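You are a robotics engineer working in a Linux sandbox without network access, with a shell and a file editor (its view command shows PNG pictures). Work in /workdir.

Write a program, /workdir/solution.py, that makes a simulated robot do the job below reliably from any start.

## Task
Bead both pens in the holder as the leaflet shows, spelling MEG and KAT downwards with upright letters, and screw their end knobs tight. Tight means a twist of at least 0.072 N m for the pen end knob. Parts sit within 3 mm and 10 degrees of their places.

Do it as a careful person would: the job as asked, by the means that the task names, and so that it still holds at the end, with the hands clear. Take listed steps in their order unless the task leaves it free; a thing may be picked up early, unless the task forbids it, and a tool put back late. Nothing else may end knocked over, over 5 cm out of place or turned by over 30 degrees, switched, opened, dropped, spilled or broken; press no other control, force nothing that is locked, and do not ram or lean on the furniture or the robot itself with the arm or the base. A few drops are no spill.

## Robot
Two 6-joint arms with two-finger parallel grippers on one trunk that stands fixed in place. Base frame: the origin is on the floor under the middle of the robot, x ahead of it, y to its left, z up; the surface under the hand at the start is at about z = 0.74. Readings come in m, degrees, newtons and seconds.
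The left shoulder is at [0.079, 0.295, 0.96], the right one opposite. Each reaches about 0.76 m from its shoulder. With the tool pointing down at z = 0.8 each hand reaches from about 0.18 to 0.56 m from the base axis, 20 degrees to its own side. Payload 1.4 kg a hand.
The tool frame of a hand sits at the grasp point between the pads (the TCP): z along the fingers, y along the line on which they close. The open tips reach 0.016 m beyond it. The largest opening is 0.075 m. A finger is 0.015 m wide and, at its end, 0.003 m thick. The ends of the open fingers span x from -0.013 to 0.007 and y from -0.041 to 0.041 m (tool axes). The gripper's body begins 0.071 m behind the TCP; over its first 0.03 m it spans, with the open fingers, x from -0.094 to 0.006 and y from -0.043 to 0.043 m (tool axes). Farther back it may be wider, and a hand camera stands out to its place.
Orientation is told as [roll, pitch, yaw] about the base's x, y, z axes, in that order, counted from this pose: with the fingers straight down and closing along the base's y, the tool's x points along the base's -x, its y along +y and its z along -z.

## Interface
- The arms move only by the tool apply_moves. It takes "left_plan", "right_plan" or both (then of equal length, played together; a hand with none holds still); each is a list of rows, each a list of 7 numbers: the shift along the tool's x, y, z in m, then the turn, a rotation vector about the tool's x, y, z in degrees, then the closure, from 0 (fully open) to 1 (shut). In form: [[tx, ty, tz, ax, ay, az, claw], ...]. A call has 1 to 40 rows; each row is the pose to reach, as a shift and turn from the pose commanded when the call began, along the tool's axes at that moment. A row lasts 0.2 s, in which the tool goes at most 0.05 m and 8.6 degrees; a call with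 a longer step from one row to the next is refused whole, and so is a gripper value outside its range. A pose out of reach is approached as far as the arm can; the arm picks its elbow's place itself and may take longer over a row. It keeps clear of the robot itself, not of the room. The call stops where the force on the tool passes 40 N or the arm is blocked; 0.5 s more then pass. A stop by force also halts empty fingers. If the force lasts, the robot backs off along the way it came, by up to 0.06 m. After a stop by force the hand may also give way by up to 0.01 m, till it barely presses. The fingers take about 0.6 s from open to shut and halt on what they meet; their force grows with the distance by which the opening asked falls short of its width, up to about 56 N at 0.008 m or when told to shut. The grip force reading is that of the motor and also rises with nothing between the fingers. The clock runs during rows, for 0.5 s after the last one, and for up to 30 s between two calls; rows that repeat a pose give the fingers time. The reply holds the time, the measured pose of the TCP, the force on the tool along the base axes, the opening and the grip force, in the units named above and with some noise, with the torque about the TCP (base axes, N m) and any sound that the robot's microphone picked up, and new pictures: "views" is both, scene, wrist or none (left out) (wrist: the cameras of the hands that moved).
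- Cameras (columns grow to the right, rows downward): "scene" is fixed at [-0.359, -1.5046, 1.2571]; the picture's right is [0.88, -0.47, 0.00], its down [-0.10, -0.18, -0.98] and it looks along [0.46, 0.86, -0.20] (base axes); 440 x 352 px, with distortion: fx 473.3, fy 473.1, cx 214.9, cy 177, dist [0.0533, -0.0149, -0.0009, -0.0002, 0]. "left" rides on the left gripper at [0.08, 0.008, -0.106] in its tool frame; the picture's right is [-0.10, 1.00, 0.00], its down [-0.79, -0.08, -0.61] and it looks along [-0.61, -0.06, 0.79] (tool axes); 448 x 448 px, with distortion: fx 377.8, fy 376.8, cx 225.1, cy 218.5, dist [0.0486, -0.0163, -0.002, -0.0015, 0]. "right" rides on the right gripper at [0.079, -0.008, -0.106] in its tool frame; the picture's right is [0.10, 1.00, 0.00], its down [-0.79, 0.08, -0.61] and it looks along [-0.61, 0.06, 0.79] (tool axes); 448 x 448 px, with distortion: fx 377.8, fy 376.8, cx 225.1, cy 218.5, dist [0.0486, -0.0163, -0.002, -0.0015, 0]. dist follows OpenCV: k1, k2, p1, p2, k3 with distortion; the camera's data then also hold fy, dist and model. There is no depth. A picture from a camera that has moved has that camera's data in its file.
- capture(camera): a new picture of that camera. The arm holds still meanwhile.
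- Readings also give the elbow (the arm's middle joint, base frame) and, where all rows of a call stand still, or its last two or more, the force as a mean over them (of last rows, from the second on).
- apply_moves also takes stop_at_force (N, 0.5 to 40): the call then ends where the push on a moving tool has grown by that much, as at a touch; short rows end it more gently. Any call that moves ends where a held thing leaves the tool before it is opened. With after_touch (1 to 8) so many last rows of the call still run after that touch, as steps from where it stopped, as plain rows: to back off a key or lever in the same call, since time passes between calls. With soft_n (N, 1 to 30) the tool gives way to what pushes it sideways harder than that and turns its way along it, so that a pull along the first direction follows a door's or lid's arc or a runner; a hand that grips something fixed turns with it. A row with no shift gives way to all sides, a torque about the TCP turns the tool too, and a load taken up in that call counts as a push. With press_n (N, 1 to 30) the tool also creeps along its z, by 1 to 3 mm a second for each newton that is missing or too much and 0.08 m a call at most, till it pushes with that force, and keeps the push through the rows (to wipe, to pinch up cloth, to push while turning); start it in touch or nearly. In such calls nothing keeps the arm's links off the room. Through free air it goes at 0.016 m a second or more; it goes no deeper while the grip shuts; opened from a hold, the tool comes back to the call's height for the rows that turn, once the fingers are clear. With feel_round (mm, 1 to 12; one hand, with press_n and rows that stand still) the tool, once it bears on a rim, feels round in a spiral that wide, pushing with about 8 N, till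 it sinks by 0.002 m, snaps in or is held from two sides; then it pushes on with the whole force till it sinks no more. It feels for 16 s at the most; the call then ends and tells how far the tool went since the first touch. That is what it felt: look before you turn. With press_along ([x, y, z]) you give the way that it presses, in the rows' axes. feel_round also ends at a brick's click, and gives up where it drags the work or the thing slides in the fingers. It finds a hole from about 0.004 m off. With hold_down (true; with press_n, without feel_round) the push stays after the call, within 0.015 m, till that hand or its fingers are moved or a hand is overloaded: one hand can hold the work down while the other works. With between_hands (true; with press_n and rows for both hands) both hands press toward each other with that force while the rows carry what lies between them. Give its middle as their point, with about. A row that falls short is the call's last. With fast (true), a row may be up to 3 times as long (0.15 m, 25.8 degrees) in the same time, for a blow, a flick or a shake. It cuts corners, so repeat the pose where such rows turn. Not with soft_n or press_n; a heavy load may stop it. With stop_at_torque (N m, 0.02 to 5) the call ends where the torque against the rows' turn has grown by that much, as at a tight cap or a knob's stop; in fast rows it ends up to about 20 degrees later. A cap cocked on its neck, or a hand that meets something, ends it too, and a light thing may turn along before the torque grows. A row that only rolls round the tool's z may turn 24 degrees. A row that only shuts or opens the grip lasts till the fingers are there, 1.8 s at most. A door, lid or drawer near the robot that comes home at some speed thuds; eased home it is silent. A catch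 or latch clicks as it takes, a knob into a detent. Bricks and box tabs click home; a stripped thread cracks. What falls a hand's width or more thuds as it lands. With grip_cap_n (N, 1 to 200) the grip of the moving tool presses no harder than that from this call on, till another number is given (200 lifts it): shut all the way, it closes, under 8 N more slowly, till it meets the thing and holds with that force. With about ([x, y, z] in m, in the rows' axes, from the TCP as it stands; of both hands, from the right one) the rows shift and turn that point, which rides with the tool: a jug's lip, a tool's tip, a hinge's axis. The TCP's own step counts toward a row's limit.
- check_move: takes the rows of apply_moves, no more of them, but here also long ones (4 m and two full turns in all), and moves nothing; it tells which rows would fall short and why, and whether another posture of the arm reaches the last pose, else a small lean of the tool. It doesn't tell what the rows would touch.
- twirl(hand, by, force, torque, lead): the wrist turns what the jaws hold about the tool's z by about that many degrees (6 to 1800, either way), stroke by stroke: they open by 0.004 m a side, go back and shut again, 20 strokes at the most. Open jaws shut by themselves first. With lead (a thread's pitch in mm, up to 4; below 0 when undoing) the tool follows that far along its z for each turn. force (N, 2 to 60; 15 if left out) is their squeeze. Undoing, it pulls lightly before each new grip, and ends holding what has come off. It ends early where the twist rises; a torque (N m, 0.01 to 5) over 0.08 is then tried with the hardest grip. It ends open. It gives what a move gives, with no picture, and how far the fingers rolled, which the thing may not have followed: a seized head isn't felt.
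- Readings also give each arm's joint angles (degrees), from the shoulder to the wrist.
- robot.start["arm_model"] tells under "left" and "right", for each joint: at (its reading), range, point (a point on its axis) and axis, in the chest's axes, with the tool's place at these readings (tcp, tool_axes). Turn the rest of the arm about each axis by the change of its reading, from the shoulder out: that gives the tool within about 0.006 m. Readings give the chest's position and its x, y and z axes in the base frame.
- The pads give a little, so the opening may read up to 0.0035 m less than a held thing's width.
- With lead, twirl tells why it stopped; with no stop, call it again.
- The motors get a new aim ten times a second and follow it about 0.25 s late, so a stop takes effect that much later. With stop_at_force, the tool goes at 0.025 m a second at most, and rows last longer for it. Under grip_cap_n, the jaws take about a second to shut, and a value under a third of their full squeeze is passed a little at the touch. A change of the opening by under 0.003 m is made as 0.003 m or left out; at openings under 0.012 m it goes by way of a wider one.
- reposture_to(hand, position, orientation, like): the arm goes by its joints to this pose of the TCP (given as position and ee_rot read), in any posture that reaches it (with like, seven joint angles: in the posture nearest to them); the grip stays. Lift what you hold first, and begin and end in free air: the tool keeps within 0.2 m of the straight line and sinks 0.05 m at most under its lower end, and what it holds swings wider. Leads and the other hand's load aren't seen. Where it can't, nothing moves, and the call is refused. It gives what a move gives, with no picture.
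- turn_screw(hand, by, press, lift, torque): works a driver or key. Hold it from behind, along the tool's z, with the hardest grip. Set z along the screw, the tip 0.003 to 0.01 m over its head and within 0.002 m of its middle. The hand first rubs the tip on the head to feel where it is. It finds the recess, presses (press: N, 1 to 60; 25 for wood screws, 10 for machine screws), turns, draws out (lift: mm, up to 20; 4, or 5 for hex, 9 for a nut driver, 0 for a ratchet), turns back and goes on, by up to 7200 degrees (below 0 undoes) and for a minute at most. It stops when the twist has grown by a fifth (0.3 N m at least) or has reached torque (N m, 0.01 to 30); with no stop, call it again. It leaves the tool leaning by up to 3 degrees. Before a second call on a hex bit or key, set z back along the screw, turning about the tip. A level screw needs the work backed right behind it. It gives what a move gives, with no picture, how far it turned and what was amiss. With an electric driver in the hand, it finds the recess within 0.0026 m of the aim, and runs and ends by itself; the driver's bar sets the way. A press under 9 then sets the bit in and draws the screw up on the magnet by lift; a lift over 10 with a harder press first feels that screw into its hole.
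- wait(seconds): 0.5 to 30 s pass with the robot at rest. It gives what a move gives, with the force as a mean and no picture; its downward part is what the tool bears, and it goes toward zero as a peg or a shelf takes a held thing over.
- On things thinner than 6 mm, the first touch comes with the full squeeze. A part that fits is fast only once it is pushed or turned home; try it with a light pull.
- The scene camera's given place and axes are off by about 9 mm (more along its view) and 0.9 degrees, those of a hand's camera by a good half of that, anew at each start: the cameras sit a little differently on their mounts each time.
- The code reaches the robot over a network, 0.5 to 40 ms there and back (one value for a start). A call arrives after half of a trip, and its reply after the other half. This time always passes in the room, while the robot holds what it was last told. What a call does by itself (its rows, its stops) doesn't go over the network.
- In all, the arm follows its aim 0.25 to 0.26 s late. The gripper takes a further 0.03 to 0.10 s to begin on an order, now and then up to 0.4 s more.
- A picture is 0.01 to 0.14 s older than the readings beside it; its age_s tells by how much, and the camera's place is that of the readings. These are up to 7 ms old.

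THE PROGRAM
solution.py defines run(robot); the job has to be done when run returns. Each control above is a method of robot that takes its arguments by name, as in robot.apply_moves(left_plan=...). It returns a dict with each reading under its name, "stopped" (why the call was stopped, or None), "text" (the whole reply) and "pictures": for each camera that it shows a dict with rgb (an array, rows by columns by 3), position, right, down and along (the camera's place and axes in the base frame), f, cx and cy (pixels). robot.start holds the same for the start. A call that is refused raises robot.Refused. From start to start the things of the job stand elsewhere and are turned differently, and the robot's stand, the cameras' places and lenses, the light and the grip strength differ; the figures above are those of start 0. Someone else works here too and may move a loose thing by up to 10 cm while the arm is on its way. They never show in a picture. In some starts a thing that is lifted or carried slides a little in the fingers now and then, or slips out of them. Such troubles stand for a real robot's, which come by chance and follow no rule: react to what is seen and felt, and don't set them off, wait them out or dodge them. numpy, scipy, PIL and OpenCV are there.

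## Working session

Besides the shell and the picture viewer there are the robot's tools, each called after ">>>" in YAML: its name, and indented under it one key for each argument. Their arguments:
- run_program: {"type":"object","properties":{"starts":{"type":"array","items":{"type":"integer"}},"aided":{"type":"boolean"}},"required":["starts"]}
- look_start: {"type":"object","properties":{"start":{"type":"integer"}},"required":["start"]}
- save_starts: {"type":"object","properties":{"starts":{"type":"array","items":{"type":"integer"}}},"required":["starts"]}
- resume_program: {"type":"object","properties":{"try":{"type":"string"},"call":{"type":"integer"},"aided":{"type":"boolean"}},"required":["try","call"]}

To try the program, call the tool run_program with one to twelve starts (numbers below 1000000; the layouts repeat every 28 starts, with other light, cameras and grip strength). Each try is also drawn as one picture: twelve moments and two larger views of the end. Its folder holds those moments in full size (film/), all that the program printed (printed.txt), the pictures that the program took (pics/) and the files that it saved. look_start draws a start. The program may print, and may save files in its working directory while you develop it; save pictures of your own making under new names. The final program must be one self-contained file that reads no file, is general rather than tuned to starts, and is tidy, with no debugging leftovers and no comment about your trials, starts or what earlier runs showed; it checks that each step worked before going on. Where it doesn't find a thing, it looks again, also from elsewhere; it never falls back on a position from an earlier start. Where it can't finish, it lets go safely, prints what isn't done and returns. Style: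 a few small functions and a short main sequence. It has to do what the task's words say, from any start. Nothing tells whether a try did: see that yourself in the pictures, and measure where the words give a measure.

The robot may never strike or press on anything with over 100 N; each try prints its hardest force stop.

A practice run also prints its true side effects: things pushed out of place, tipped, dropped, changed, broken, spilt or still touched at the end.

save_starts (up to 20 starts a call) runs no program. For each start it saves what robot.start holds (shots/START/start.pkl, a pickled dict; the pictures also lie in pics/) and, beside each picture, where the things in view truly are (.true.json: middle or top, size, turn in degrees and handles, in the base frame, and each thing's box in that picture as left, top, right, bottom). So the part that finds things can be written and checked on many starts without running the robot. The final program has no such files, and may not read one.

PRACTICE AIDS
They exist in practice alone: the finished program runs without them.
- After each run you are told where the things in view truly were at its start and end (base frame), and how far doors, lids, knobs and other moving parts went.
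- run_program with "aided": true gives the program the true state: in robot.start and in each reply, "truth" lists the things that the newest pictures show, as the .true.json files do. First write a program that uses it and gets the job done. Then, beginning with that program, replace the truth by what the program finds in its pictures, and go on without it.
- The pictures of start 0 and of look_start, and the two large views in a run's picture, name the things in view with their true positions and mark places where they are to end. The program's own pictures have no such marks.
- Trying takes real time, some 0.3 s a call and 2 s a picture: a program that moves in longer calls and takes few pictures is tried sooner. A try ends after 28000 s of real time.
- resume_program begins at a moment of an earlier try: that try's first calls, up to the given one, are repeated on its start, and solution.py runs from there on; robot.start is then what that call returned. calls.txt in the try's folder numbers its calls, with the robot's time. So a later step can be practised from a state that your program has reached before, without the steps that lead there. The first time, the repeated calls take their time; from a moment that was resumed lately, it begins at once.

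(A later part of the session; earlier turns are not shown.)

```bash
cd /workdir; wc -l parts/*.py; ls runs 2>/dev/null | tail -3; ls
```

```text
   27 parts/00_head.py
   93 parts/10_geom.py
   33 parts/20_kin.py
  103 parts/25_arm.py
  111 parts/30_shot.py
   45 parts/32_shapes.py
   72 parts/35_fit.py
  105 parts/40_calibrate.py
  233 parts/50_find.py
  106 parts/55_bench.py
   68 parts/58_survey.py
   64 parts/60_travel.py
  195 parts/65_grasp.py
   75 parts/68_fetch.py
   66 parts/70_pens.py
   68 parts/75_thread.py
   86 parts/80_knob.py
   42 parts/90_main.py
 1592 total
024_start40
024_start41
025_start34
__pycache__
parts
pics
runs
shots
solution.py
start0
tmp
tools
```

```bash
cd /workdir; cat parts/00_head.py parts/10_geom.py parts/20_kin.py parts/25_arm.py
```

```text
"""Beads the two name pens as the leaflet shows and screws their end knobs tight.

Lengths are in metres and angles in radians. A pose is a 4 x 4 matrix in the base frame.
"""
from copy import copy
from dataclasses import dataclass, field, replace
from functools import cached_property
from itertools import combinations, product

import cv2
import numpy as np
from scipy.optimize import least_squares
from scipy.spatial.distance import cdist
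from scipy.spatial.transform import Rotation

MM, DEG = 1e-3, np.pi / 180
X, Y, Z = np.eye(3)
TABLE = 0.74
# The leaflet: the beads of each pen from the bottom up, which spell MEG and KAT from the top down.
NAMES = {"pink": ("white", "green", "yellow", "red", "white"), "teal": ("black", "blue", "purple", "orange", "black")}
ATTEMPTS = 4


class Trouble(Exception):
    """A step that could not be done."""


# ---------------------------------------------------------------- geometry

def turn(axis, angle):
    return Rotation.from_rotvec(np.asarray(angle)[..., None] * axis).as_matrix()


def pose(place=(0, 0, 0), axes=np.eye(3)):
    result = np.zeros(np.broadcast_shapes(np.shape(place)[:-1], np.shape(axes)[:-2]) + (4, 4))
    result[..., :3, :3], result[..., :3, 3], result[..., 3, 3] = axes, place, 1
    return result


def carry(frame, points):
    """Points given in a frame (or in each of many frames), in the frame's parent."""
    return points @ np.swapaxes(frame[..., :3, :3], -1, -2) + frame[..., None, :3, 3]


def inverse(frame):
    return np.linalg.inv(frame)


def rotation_vector(axes):
    return Rotation.from_matrix(axes).as_rotvec()


def shifted(frame, changes):
    """A pose shifted along the base's axes and turned about its own origin."""
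    return pose(frame[:3, 3] + changes[..., :3], Rotation.from_rotvec(changes[..., 3:]).as_matrix() @ frame[:3, :3])


def difference(start, end):
    """The change that takes one pose to another."""
    return np.r_[end[:3, 3] - start[:3, 3], rotation_vector(end[:3, :3] @ start[:3, :3].T)]


def between(start, end, count):
    return shifted(start, np.linspace(0, 1, count + 1)[1:, None] * difference(start, end))


def raised(frame, height):
    return pose(height * Z) @ frame


def yaw_of(frame):
    return np.arctan2(frame[1, 0], frame[0, 0])


def unit(vectors):
    return vectors / np.linalg.norm(vectors, axis=-1, keepdims=True)


def across(way):
    """Two directions square to a way and to each other."""
    return np.linalg.svd(way[None])[2][1:]


def all_ways(*choices):
    return [values.ravel() for values in np.meshgrid(*choices)]


def wrap(angle, period=2 * np.pi):
    return (angle + period / 2) % period - period / 2


DOWN = np.diag([-1.0, 1.0, -1.0])


def aim(heading, tilt, roll=0.0):
    """Tool axes with the fingers tilted from straight down towards a heading."""
    return turn(Z, heading) @ turn(Y, -np.asarray(tilt)) @ turn(Z, roll) @ DOWN


@dataclass
class Box:
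    pose: np.ndarray
    half: np.ndarray

    def distance(self, points):
        beyond = np.abs((points - self.pose[:3, 3]) @ self.pose[:3, :3]) - self.half
        return np.linalg.norm(np.maximum(beyond, 0), axis=-1) + np.minimum(beyond.max(-1), 0)

    def hides(self, points, eye):
        start, rays = (eye - self.pose[:3, 3]) @ self.pose[:3, :3], (points - eye) @ self.pose[:3, :3] + 1e-12
        inner = np.sign(rays) * (self.half - 2 * MM)
        enters, leaves = ((-inner - start) / rays).max(-1), ((inner - start) / rays).min(-1)
        return (enters < np.minimum(leaves, 1)) & (leaves > 0)


def box_round(frame, parts):
    low, high = np.vstack(parts).min(0), np.vstack(parts).max(0)
    return Box(frame @ pose((low + high) / 2), (high - low) / 2)


# ---------------------------------------------------------------- the arms

SHOULDER, UPPER_ARM, FOREARM, WRIST = 0.02 * X, 0.264 * Z, 0.245 * X + 0.06 * Z, -0.074 * Z
HAND = np.array([-0.044, 0, -0.1663])
JOINT_AXES = (Z, Y, Y, Y, X, Z)
JOINT_RANGE = np.array([[-140, -86, -62, -176.5, -85, -115], [140, 116, 83, -3.5, 85, 115]]) * DEG


def links(base, joints):
    """The frames of the six joints and of the tool, for one posture or many."""
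    offsets = (base, SHOULDER, UPPER_ARM, FOREARM, WRIST, 0 * Z)
    frames = [np.eye(4)]
    for offset, axis, angle in zip(offsets, JOINT_AXES, np.moveaxis(joints, -1, 0)):
        frames.append(frames[-1] @ pose(offset, turn(axis, angle)))
    return frames[1:] + [frames[-1] @ pose(HAND, DOWN)]


def posture(base, tool):
    """The joint angles, elbow up, for one tool pose or many; NaN where it is too far."""
    axes = tool[..., :3, :3] @ DOWN
    wrist = tool[..., :3, 3] - axes @ HAND - base
    swing = np.arctan2(wrist[..., 1], wrist[..., 0])
    pitch, side, roll = Rotation.from_matrix(turn(Z, -swing) @ axes).as_euler("YXZ").T
    out = np.hypot(wrist[..., 0], wrist[..., 1]) - SHOULDER[0] - WRIST[2] * np.sin(pitch)
    up = wrist[..., 2] - WRIST[2] * np.cos(pitch)
    upper, fore = UPPER_ARM[2], np.linalg.norm(FOREARM)
    cosine = (out ** 2 + up ** 2 - upper ** 2 - fore ** 2) / (2 * upper * fore)
    bend = np.arccos(np.where(np.abs(cosine) <= 1, cosine, np.nan))
    shoulder = np.arctan2(out, up) - np.arctan2(fore * np.sin(bend), upper + fore * np.cos(bend))
    elbow = bend - np.arctan2(FOREARM[0], FOREARM[2])
    return np.stack([swing, shoulder, elbow, pitch - shoulder - elbow, side, roll], -1)


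OPENING = 75 * MM
ROW_SHIFT, ROW_TURN, ROW_BEND = 36 * MM, 7 * DEG, 6 * DEG


class Arm:
    """One arm: its last readings, its calibration and its moves, all in true poses."""

    def __init__(self, robot, name):
        self.robot, self.name, self.reading = robot, name, robot.start
        self.side = 1 if name == "left" else -1
        self.base = np.array(robot.start["chest position"]) + [0.06, 0.3 * self.side, 0]
        self.offsets, self.sag, self.stand = np.zeros(6), np.zeros(6), np.eye(4)
        camera = robot.start["pictures"][name]
        axes = Rotation.from_matrix(np.c_[camera["right"], camera["down"], camera["along"]]).as_matrix()
        self.mount = inverse(self.told) @ pose(camera["position"], axes)
        self.claw, self.held, self.balance, self.screens = 0.0, None, np.ones(3), []

    def read(self, what):
        return self.reading[f"{self.name}_{what}"]

    @property
    def motors(self):
        angles = np.delete(self.read("joint angles"), 2) - [0, 0, 90, 90, 90, 0]
        return angles * [-self.side, 1, 1, 1, self.side, self.side] * DEG

    @property
    def told(self):
        """The tool's pose as the motors tell it."""
        axes = Rotation.from_euler("xyz", self.read("ee_rot"), degrees=True).as_matrix()
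        return pose(self.read("position"), axes @ DOWN)

    @property
    def tool(self):
        return self.correction(self.motors) @ self.told

    def bend(self, joints):
        """How far the joints truly lie from their readings: offsets, and sag under the hand's weight."""
        frames = links(self.base, joints)
        levers = [np.cross(frame[..., :3, :3] @ axis, frames[-1][..., :3, 3] - frame[..., :3, 3])[..., 2]
                  for frame, axis in zip(frames, JOINT_AXES)]
        return self.offsets - self.sag * np.stack(levers, -1)

    def correction(self, motors, play=0.0):
        true = self.stand @ links(self.base, motors + self.bend(motors) + play)[-1]
        return true @ inverse(links(self.base, motors)[-1])

    def motors_for(self, tools):
        joints = np.nan_to_num(posture(self.base, inverse(self.stand) @ tools), nan=np.pi)
        return joints - self.bend(joints)

    def reaches(self, tools):
        motors = self.motors_for(tools)
        return ((motors > JOINT_RANGE[0]) & (motors < JOINT_RANGE[1])).all(-1)

    def play(self, steps, claws=None, **options):
        """Plays rows, given as poses seen from the tool; returns why they were stopped, or None."""
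        claws = [self.claw] * len(steps) if claws is None else claws
        rows = np.c_[steps[:, :3, 3], rotation_vector(steps[:, :3, :3]) / DEG, claws]
        self.reading = self.robot.apply_moves(**{f"{self.name}_plan": rows.tolist()}, **options)
        self.claw = float(claws[-1])
        return self.reading["stopped"]

    def follow(self, motors, pace=1.0, **options):
        """Goes through postures that lie close together, at a share of the greatest pace and slower at the end."""
        motors = np.r_[self.motors[None], motors]
        tools = links(self.base, motors)[-1]
        steps = inverse(tools[:-1]) @ tools[1:]
        efforts = [np.linalg.norm(steps[:, :3, 3], axis=1) / ROW_SHIFT, np.abs(np.diff(motors[:, :3], axis=0)).max(1) / ROW_BEND,
                   np.linalg.norm(rotation_vector(steps[:, :3, :3]), axis=1) / ROW_TURN]
        total = np.r_[0, np.cumsum(np.max(efforts, 0))] / pace
        rows_left = np.arange(int(total[-1]) + 3)[::-1]
        stops = total[-1] - rows_left ** 2 / (rows_left + 2 * pace)
        picks = np.searchsorted(total, stops[stops >= 0] - 1e-9)
        for part in np.array_split(picks, len(picks) // 40 + 1):
            stopped = self.play(inverse(self.told) @ tools[part], **options)
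            if stopped:
                return stopped

    def glide(self, tool, **options):
        """Goes to a pose by the joints."""
        return self.follow(np.linspace(self.motors, self.motors_for(tool), 200), **options)

    def line(self, tool, pace=0.25, **options):
        """Goes straight to a pose."""
        return self.follow(self.motors_for(between(self.tool, tool, 200)), pace, **options)

    def settle(self, tool, within=0.6 * MM, tries=8):
        """Goes straight to a pose, and nudges the tool while the soft joints leave it off; its height counts half."""
        self.line(tool)
        for _ in range(tries):
            change = difference(self.tool, tool)
            if np.linalg.norm(change[:3] * [1, 1, 0.5]) < within:
                break
            self.line(shifted(self.tool, 0.6 * change))

    def open_to(self, width, rows=1, **options):
        return self.play(np.tile(np.eye(4), (rows, 1, 1)), [1 - width / OPENING] * rows, **options)

    def look(self):
        self.play(np.eye(4)[None], views="wrist")
        return Shot(self, self.reading["pictures"][self.name])
```

```bash
cd /workdir; cat parts/30_shot.py parts/32_shapes.py parts/35_fit.py parts/40_calibrate.py
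```

```text
# ---------------------------------------------------------------- pictures

GRAIN = 4


def sample(picture, pixels):
    """A picture's values between its pixels."""
    count = np.size(pixels) // 2
    rows = np.resize(np.float32(pixels), (count // 1000 + 1, min(count, 1000), 2))
    values = cv2.remap(picture, rows, None, cv2.INTER_LINEAR).reshape(-1, *picture.shape[2:])
    return values[:count].reshape(np.shape(pixels)[:-1] + picture.shape[2:])


class Shot:
    """A picture of a hand camera, with the arm's state when it was taken."""

    def __init__(self, arm, picture):
        self.arm, self.motors, self.told, self.width = arm, arm.motors, arm.told, arm.read("grip_width")
        self.rgb = np.asarray(picture["rgb"], np.uint8)
        self.lens = np.array([[picture["f"], 0, picture["cx"]], [0, picture["fy"], picture["cy"]], [0, 0, 1]])
        self.distortion, self.screens = np.asarray(picture["dist"], float), arm.screens
        self.place()

    def place(self, play=0.0):
        self.tool = self.arm.correction(self.motors, play) @ self.told

    @property
    def camera(self):
        return self.tool @ self.arm.mount

    @property
    def eye(self):
        return self.camera[:3, 3]

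    def from_hand(self):
        """The same shot with the tool's frame in place of the base frame."""
        view = copy(self)
        view.tool, view.screens = np.eye(4), []
        return view

    def pixels(self, points):
        seen = (points - self.eye) @ self.camera[:3, :3]
        x, y = np.moveaxis(np.clip(seen[..., :2] / np.maximum(seen[..., 2:], MM), -1.2, 1.2), -1, 0)
        k1, k2, p1, p2, _ = self.distortion
        r2 = x * x + y * y
        radial = 1 + k1 * r2 + k2 * r2 * r2
        bent = [x * radial + 2 * p1 * x * y + p2 * (r2 + 2 * x * x), y * radial + 2 * p2 * x * y + p1 * (r2 + 2 * y * y)]
        return np.stack(bent, -1) * np.diag(self.lens)[:2] + self.lens[:2, 2]

    def sights(self, pixels):
        """The directions of pixels in the camera's frame."""
        flat = cv2.undistortPoints(np.reshape(pixels, (-1, 1, 2)).astype(float), self.lens, self.distortion)[:, 0]
        return unit(np.c_[flat, np.ones(len(flat))])

    @cached_property
    def lab(self):
        return cv2.cvtColor(np.float32(self.rgb * self.arm.balance / 255), cv2.COLOR_RGB2Lab)

    @cached_property
    def spottiness(self):
        """How well each pixel is ringed by edges that face it from about a bead's radius."""
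        reach = np.moveaxis(np.mgrid[-16:17, -16:17], 0, -1)[..., ::-1]
        sides = []
        for x, y, _ in ring(1, corners=12):
            facing = np.sqrt(np.maximum(self.slopes @ np.float32([x * x - y * y, 2 * x * y, y * y - x * x]), 0))
            ray = np.exp(-((reach @ [x, y] - 8.5) / 4.5) ** 4 - (reach @ [-y, x] / 2) ** 2)
            sides.append(np.log1p(cv2.filter2D(facing, -1, ray / ray.sum()).clip(0)))
        return np.sort(sides, 0)[:6].mean(0)

    @cached_property
    def slopes(self):
        smooth = cv2.GaussianBlur(self.lab, (0, 0), 0.7)
        dx, dy = cv2.Scharr(smooth, -1, 1, 0) / 32, cv2.Scharr(smooth, -1, 0, 1) / 32
        return np.dstack([(dx * dx).sum(2), 2 * (dx * dy).sum(2), (dy * dy).sum(2)])

    def edges(self, pixels, normals):
        """The energy of the edges across the normals at some pixels; that of the grain is under 1."""
        x, y = normals.T
        energy = (sample(self.slopes, pixels) * np.c_[x * x, x * y, y * y]).sum(-1)
        return np.maximum(energy, 0) / 4

    def agreement(self, pixels, normals):
        """From -1 to 1, how clearly there are edges across the normals at some pixels, whatever their contrast."""
        x, y = normals.T
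        slopes = sample(self.slopes, pixels)
        return (slopes * np.c_[x * x - y * y, 2 * x * y, y * y - x * x]).sum(-1) / (slopes[..., 0] + slopes[..., 2] + GRAIN)

    @cached_property
    def clear(self):
        """Where the picture is free of the gripper."""
        mask = self.without(both_fingers(FINGER, self.width) + PALM, self.tool)
        return cv2.erode(mask, np.ones((9, 9), np.uint8), borderValue=0)

    def without(self, parts, frame):
        mask = np.ones(self.rgb.shape[:2], np.uint8)
        for part in parts:
            hull = cv2.convexHull(self.pixels(carry(frame, part)).astype(np.float32))
            cv2.fillConvexPoly(mask, np.round(hull).astype(np.int32), 0)
        return mask

    def sees(self, points):
        seen = sample(self.clear, self.pixels(points)) > 0
        for box in self.screens:
            seen &= ~box.hides(points, self.eye)
        return seen

    def on_level(self, pixels, height):
        rays = self.sights(pixels) @ self.camera[:3, :3].T
        return self.eye + rays * (height - self.eye[2]) / np.minimum(rays[:, 2:], -1e-3)


# ---------------------------------------------------------------- shapes, as lists of convex parts

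def ring(radius, height=0.0, corners=24):
    angles = np.arange(corners) * 2 * np.pi / corners
    return np.c_[radius * np.cos(angles), radius * np.sin(angles), np.full(corners, height)]


def lathed(*profile, corners=24):
    return np.vstack([ring(radius, height, corners) for radius, height in profile])


def block(length, width, low, high):
    return np.array(list(product((-length / 2, length / 2), (-width / 2, width / 2), (low, high))))


def in_mm(*parts):
    return [part * MM for part in parts]


HOLES = [ring(2.65, 7), ring(2.65, -7)]
CUBE = in_mm(block(14, 14, -7, 7), block(14, 14, 7, 7), block(14, 14, -7, -7), *HOLES)
ROUND = in_mm(lathed(*[(np.sqrt(8.5 ** 2 - z ** 2), z) for z in np.linspace(-7, 7, 9)]), *HOLES)
KNOB = in_mm(lathed((7, -7.7), (7, 2), (6.4, 4.6), (5.2, 6.4), (3, 7.5), (0, 7.8)), ring(7, -7.7))
# A pen has its origin at its foot; the blocks have theirs in the middle of their tops.
PEN_LENGTH, COLLAR, BEAD, PEN_FOOT = 155 * MM, 78 * MM, 14 * MM, TABLE + 6 * MM
PEN = in_mm(lathed((0.5, 0), (6.35, 12), (6.35, 76), corners=6), ring(6.25, 78), lathed((2, 78), (2, 148)), lathed((2.1, 148), (2.1, 153.7), (1, 155)))
SOCKETS, RACK_HOLES = np.array([40 * Y, -40 * Y]) * MM, np.array([35 * Y, -35 * Y]) * MM
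DOT = np.array([-28, 0, -20]) * MM
HOLDER = in_mm(block(50, 150, -46, 0), block(50, 150, 0, 0), *[ring(6.9, corners=6) + socket / MM for socket in SOCKETS])
RACK = in_mm(block(60, 130, -40, 0), block(60, 130, 0, 0))
BOARD = in_mm(block(152, 152, -6, 0), block(152, 152, 0, 0))

FINGER_EDGES = in_mm(np.array([[6.4, 2.5, 13.9], [6.35, 7.4, -13.4]]), np.array([[6.35, 7.4, -13.4], [6.2, 22.6, -49.6]]),
                     np.array([[6.4, -0.3, 13.9], [-3.2, 0, 14.4], [-15.7, 0, 1.8], [-32.4, 1.2, -16.4], [6.4, 1, -16.6]]))
FINGER = in_mm(np.array([[6.4, 2.5, 13.9], [6.4, -0.3, 13.9], [-3.2, 0, 14.4], [-3.2, 2.5, 14.4], [6.4, 7.4, -13.4],
                         [6.4, 0.8, -13.4], [-29.5, 1, -13.4], [-29.5, 6, -13.4]]),
               np.array([[6.4, 7.4, -13.4], [6.4, 0.8, -13.4], [-29.5, 1, -13.4], [-29.5, 6, -13.4], [6.2, 25, -55],
                         [6.2, 25, -75], [6.2, 3.5, -75], [-72, 3.5, -60], [-72, 20, -60]]))
PALM = in_mm(np.array(list(product((-60, 8), (-48, 48), (-100, -67)))))


def both_fingers(parts, width):
    return [(part + width / 2 * Y) * [1, side, 1] for part in parts for side in (1, -1)]


# ---------------------------------------------------------------- fitting shapes to edges

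def outline(shot, parts, frame, most=90):
    """Points along the outlines of a shape's parts, in its own frame, and the normals there in the picture."""
    points, normals = [], []
    for part in parts:
        pixels = shot.pixels(carry(frame, part))
        corners = cv2.convexHull(pixels.astype(np.float32), returnPoints=False)[:, 0]
        corners = np.r_[corners, corners[0]]
        sides = np.diff(pixels[corners], axis=0)
        way = np.r_[0, np.cumsum(np.linalg.norm(sides, axis=1))]
        stops = np.linspace(0, way[-1], int(np.clip(way[-1] / 1.5, 8, most)), endpoint=False)
        points.append(np.stack([np.interp(stops, way, column) for column in part[corners].T], -1))
        normals.append(unit(sides[np.searchsorted(way, stops, "right") - 1] @ [[0, -1], [1, 0]]))
    points, normals = np.vstack(points), np.vstack(normals)
    seen = shot.sees(carry(frame, points))
    return points[seen], normals[seen]


def fit(shots, parts, guess, doubt, reach=2.0, wobble=0.6, most=90):
    """The pose near a guess that lays a shape's outlines on the edges in the shots, and their mean strength.

    doubt is the spread of the guess, as six numbers or as independent rows of shift and turn. Edges are
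    sought within reach pixels at first, and each shot as a whole may lie off by wobble pixels.
    """
    doubt = np.diag(doubt) if np.ndim(doubt) == 1 else np.asarray(doubt)
    size, probes = len(doubt), np.linspace(-2.5, 2.5, 21)[:, None]
    state, nudges = np.zeros(size + 2 * len(shots)), np.r_[np.zeros((1, size)), 0.01 * np.eye(size)]
    for blur in np.r_[np.geomspace(reach, 0.6, int(4 + 4 * np.log(reach / 0.6))), 0.6, 0.6]:
        frames = shifted(guess, (state[:size] + nudges) @ doubt)
        pull, stiffness, strengths = -state, np.eye(len(state)), [np.zeros(1)]
        for k, shot in enumerate(shots):
            points, normals = outline(shot, parts(shot) if callable(parts) else parts, frames[0], most)
            if not len(points):
                continue
            own = slice(size + 2 * k, size + 2 * k + 2)
            pixels = shot.pixels(carry(frames, points)) + wobble * state[own]
            rates = np.zeros((len(points), len(state)))
            rates[:, :size], rates[:, own] = ((pixels[1:] - pixels[0]) * normals).sum(-1).T / 0.01, wobble * normals
            energy = shot.edges(pixels[0] + blur * probes[..., None] * normals, normals)
            belief = (1 + energy) * np.exp(-probes ** 2 / 2)
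            belief /= belief.sum(0)
            middle = (belief * probes).sum(0)
            sharpness = np.clip(1 - (belief * (probes - middle) ** 2).sum(0), 0.3, 1)
            pull = pull + rates.T @ middle / blur
            stiffness = stiffness + (rates.T * sharpness) @ rates / blur ** 2
            strengths.append(0.5 * np.log1p(energy[10]))
        state = state + np.linalg.solve(stiffness, pull)
    return shifted(guess, state[:size] @ doubt), np.concatenate(strengths).mean()


def spot(shots, parts, guess, doubt, wobble=0):
    """The guess, shifted by up to three times each row of doubt, to where its outlines agree best with the shots."""
    steps = np.stack(all_ways(*[np.linspace(-3, 3, 2 * int(np.linalg.norm(row) / 0.15 / MM) + 3) for row in doubt]), -1)
    places, scores = guess[:3, 3] + steps @ doubt, -0.015 * (steps ** 2).sum(1)
    for shot in shots:
        points, normals = outline(shot, parts(shot) if callable(parts) else parts, guess, 60)
        if len(points):
            moves = shot.pixels(places) - shot.pixels(guess[:3, 3])
            low, high = moves.min(0) - 1, moves.max(0) + 2
            shifts = np.stack(np.meshgrid(*map(np.arange, low, high)), -1)
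            sums = shot.agreement(shot.pixels(carry(guess, points)) + shifts[:, :, None], normals).mean(-1)
            sums = cv2.dilate(np.float32(sums), cv2.getStructuringElement(cv2.MORPH_ELLIPSE, (2 * wobble + 1,) * 2))
            scores = scores + sample(sums, moves - low) / len(shots)
    return pose(places[np.argmax(scores)], guess[:3, :3])


def upright(across, up=0.0, yaw=0.0, lean=0.0):
    """The doubt about a standing thing's pose."""
    return np.array([across, across, up, lean, lean, yaw])


# ---------------------------------------------------------------- calibration

# An arm's errors: joint offsets, sag, shift and turn of its stand, shift and turn of its camera about the fingers.
ARM_USUAL = np.r_[[0] * 6, [0, 0.019, 0.002, 0.014, 0.015, 0], [0, 0, -3 * MM], [0, -0.8 * DEG, 0], [0] * 6]
ARM_DOUBT = np.r_[np.array([0.4, 1, 1, 3, 2, 2.5]) * DEG, [0.005] * 6, np.array([15, 4, 5]) * MM,
                  np.array([0.2, 0.4, 0.01]) * DEG, np.array([0.4, 0.4, 0.8]) * MM, [0.2 * DEG] * 3]
PLAY = 0.07 * DEG
PIXEL = 1 / 380


def softened(errors):
    """Errors, counted in their spreads, with the large ones tamed."""
    return np.sign(errors) * np.sqrt(2 * np.log1p(errors ** 2 / 2))


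def best_matches(looks, others):
    """For each feature, the one among the others that clearly looks most like it, or -1."""
    nearest = cv2.BFMatcher().knnMatch(looks, others, k=2)
    return np.array([a.trainIdx if a.distance < 0.8 * b.distance else -1 for a, b in nearest])


def shared_sights(shots):
    """Features seen in two shots: the shots' numbers, the two sights, and whether the pair agrees on it."""
    sift = cv2.SIFT_create(contrastThreshold=0.02, edgeThreshold=6, enable_precise_upscale=True)
    features = []
    for shot in shots:
        grey = cv2.cvtColor(shot.rgb, cv2.COLOR_RGB2GRAY)
        points, looks = sift.compute(grey, [p for p in sift.detect(grey, shot.clear) if 1.9 < p.size < 9])
        if len(points) > 20:
            features.append((shots.index(shot), shot.sights(cv2.KeyPoint_convert(points)), np.sqrt(looks)))
    found = []
    for (i, sights_i, looks_i), (j, sights_j, looks_j) in combinations(features, 2):
        there, back = best_matches(looks_i, looks_j), best_matches(looks_j, looks_i)
        mutual = (there >= 0) & (back[there] == np.arange(len(there)))
        a, b = np.hsplit(np.unique(np.c_[sights_i[mutual], sights_j[there[mutual]]], axis=0), 2)
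        plausible = np.abs(ray_gaps(shots[i].camera, a, shots[j].camera, b)) < 0.1
        a, b = a[plausible], b[plausible]
        agreed = np.zeros(len(a), bool)
        if len(a) >= 15:
            _, inliers = cv2.findEssentialMat(a[:, :2] / a[:, 2:], b[:, :2] / b[:, 2:], np.eye(3), threshold=0.8 * PIXEL)
            if inliers is not None and inliers.sum() >= 12:
                agreed = inliers[:, 0] > 0
        found.append((np.full(len(a), i), a, np.full(len(a), j), b, agreed))
    if sum(pair[-1].any() for pair in found) < len(shots) / 2:
        raise Trouble("the pictures have too little in common to calibrate the arms")
    return [np.concatenate(column) for column in zip(*found)]


def ray_gaps(cameras_a, sights_a, cameras_b, sights_b):
    """The angles by which pairs of rays miss each other."""
    a = (cameras_a[..., :3, :3] @ sights_a[..., None])[..., 0]
    b = (cameras_b[..., :3, :3] @ sights_b[..., None])[..., 0]
    line = unit(cameras_b[..., :3, 3] - cameras_a[..., :3, 3])
    across_a, across_b = np.cross(line, a), np.cross(line, b)
    return (across_a * b).sum(-1) / np.sqrt((across_a ** 2 + across_b ** 2).sum(-1))


def find_mount(shots):
    """How a hand's camera truly sits, from the outline of the fingers, both nearly shut and open, in its shots."""
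    views = []
    for group in ([s for s in shots if s.width < 30 * MM], [s for s in shots if s.width > 30 * MM]):
        view = group[0].from_hand()
        view.slopes, view.clear = np.median([shot.slopes for shot in group], axis=0), np.ones_like(view.clear)
        view.width = np.mean([shot.width for shot in group])
        views.append(view)
    seen, _ = fit(views, lambda view: both_fingers(FINGER_EDGES[:2], view.width), np.eye(4),
                  [4 * MM] * 3 + [0.3 * DEG] * 3, reach=16, wobble=0)
    seen, strength = fit(views, lambda view: both_fingers(FINGER_EDGES, view.width), seen,
                         [1 * MM] * 3 + [0.1 * DEG] * 3, reach=2, wobble=0)
    note('finger strength', round(strength, 2))
    return inverse(seen) @ view.camera


def calibrate(arms, shots):
    """Finds the errors of the arms and their cameras with which all shots show one and the same room."""
    for arm in arms:
        own = [shot for shot in shots if shot.arm is arm]
        colours = np.vstack([shot.rgb[::4, ::4][shot.clear[::4, ::4] > 0] for shot in own]) + 1.0
        arm.balance = 1 / np.median(colours / colours.mean(1, keepdims=True), axis=0)
        arm.mount = find_mount(own)
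    mounts = [arm.mount for arm in arms]
    i, a, j, b, used = shared_sights(shots)
    motors, told = np.array([shot.motors for shot in shots]), np.array([shot.told for shot in shots])
    owners = [np.array([shot.arm is arm for shot in shots]) for arm in arms]
    split = len(arms) * len(ARM_DOUBT)

    def gaps(errors):
        plays, cameras = errors[split:].reshape(-1, 6) * PLAY, told.copy()
        for arm, own, mount, values in zip(arms, owners, mounts, errors[:split].reshape(len(arms), -1)):
            arm.offsets, arm.sag, stand, slip = (ARM_USUAL + values * ARM_DOUBT).reshape(4, 6)
            arm.stand = shifted(pose(arm.base), stand) @ pose(-arm.base)
            arm.mount = shifted(np.eye(4), slip) @ mount
            cameras[own] = arm.correction(motors[own], plays[own]) @ told[own] @ arm.mount
        return ray_gaps(cameras[i], a, cameras[j], b) / PIXEL

    errors = np.zeros(split + len(shots) * 6)
    for spread in (4.0, 1.0, 0.3):
        errors = least_squares(lambda e: np.r_[softened(gaps(e)[used] / spread), e], errors, max_nfev=6).x
        used = np.abs(gaps(errors)) < 3 * spread
    for shot, play in zip(shots, errors[split:].reshape(-1, 6) * PLAY):
        shot.place(play)
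    note('calibration', used.sum(), len(used), np.median(np.abs(gaps(errors)[used])).round(3), 'play', errors[split:].std().round(2))
    for arm in arms: note(arm.name, arm.offsets / DEG, arm.sag, arm.mount[:3, 3] / MM)
```

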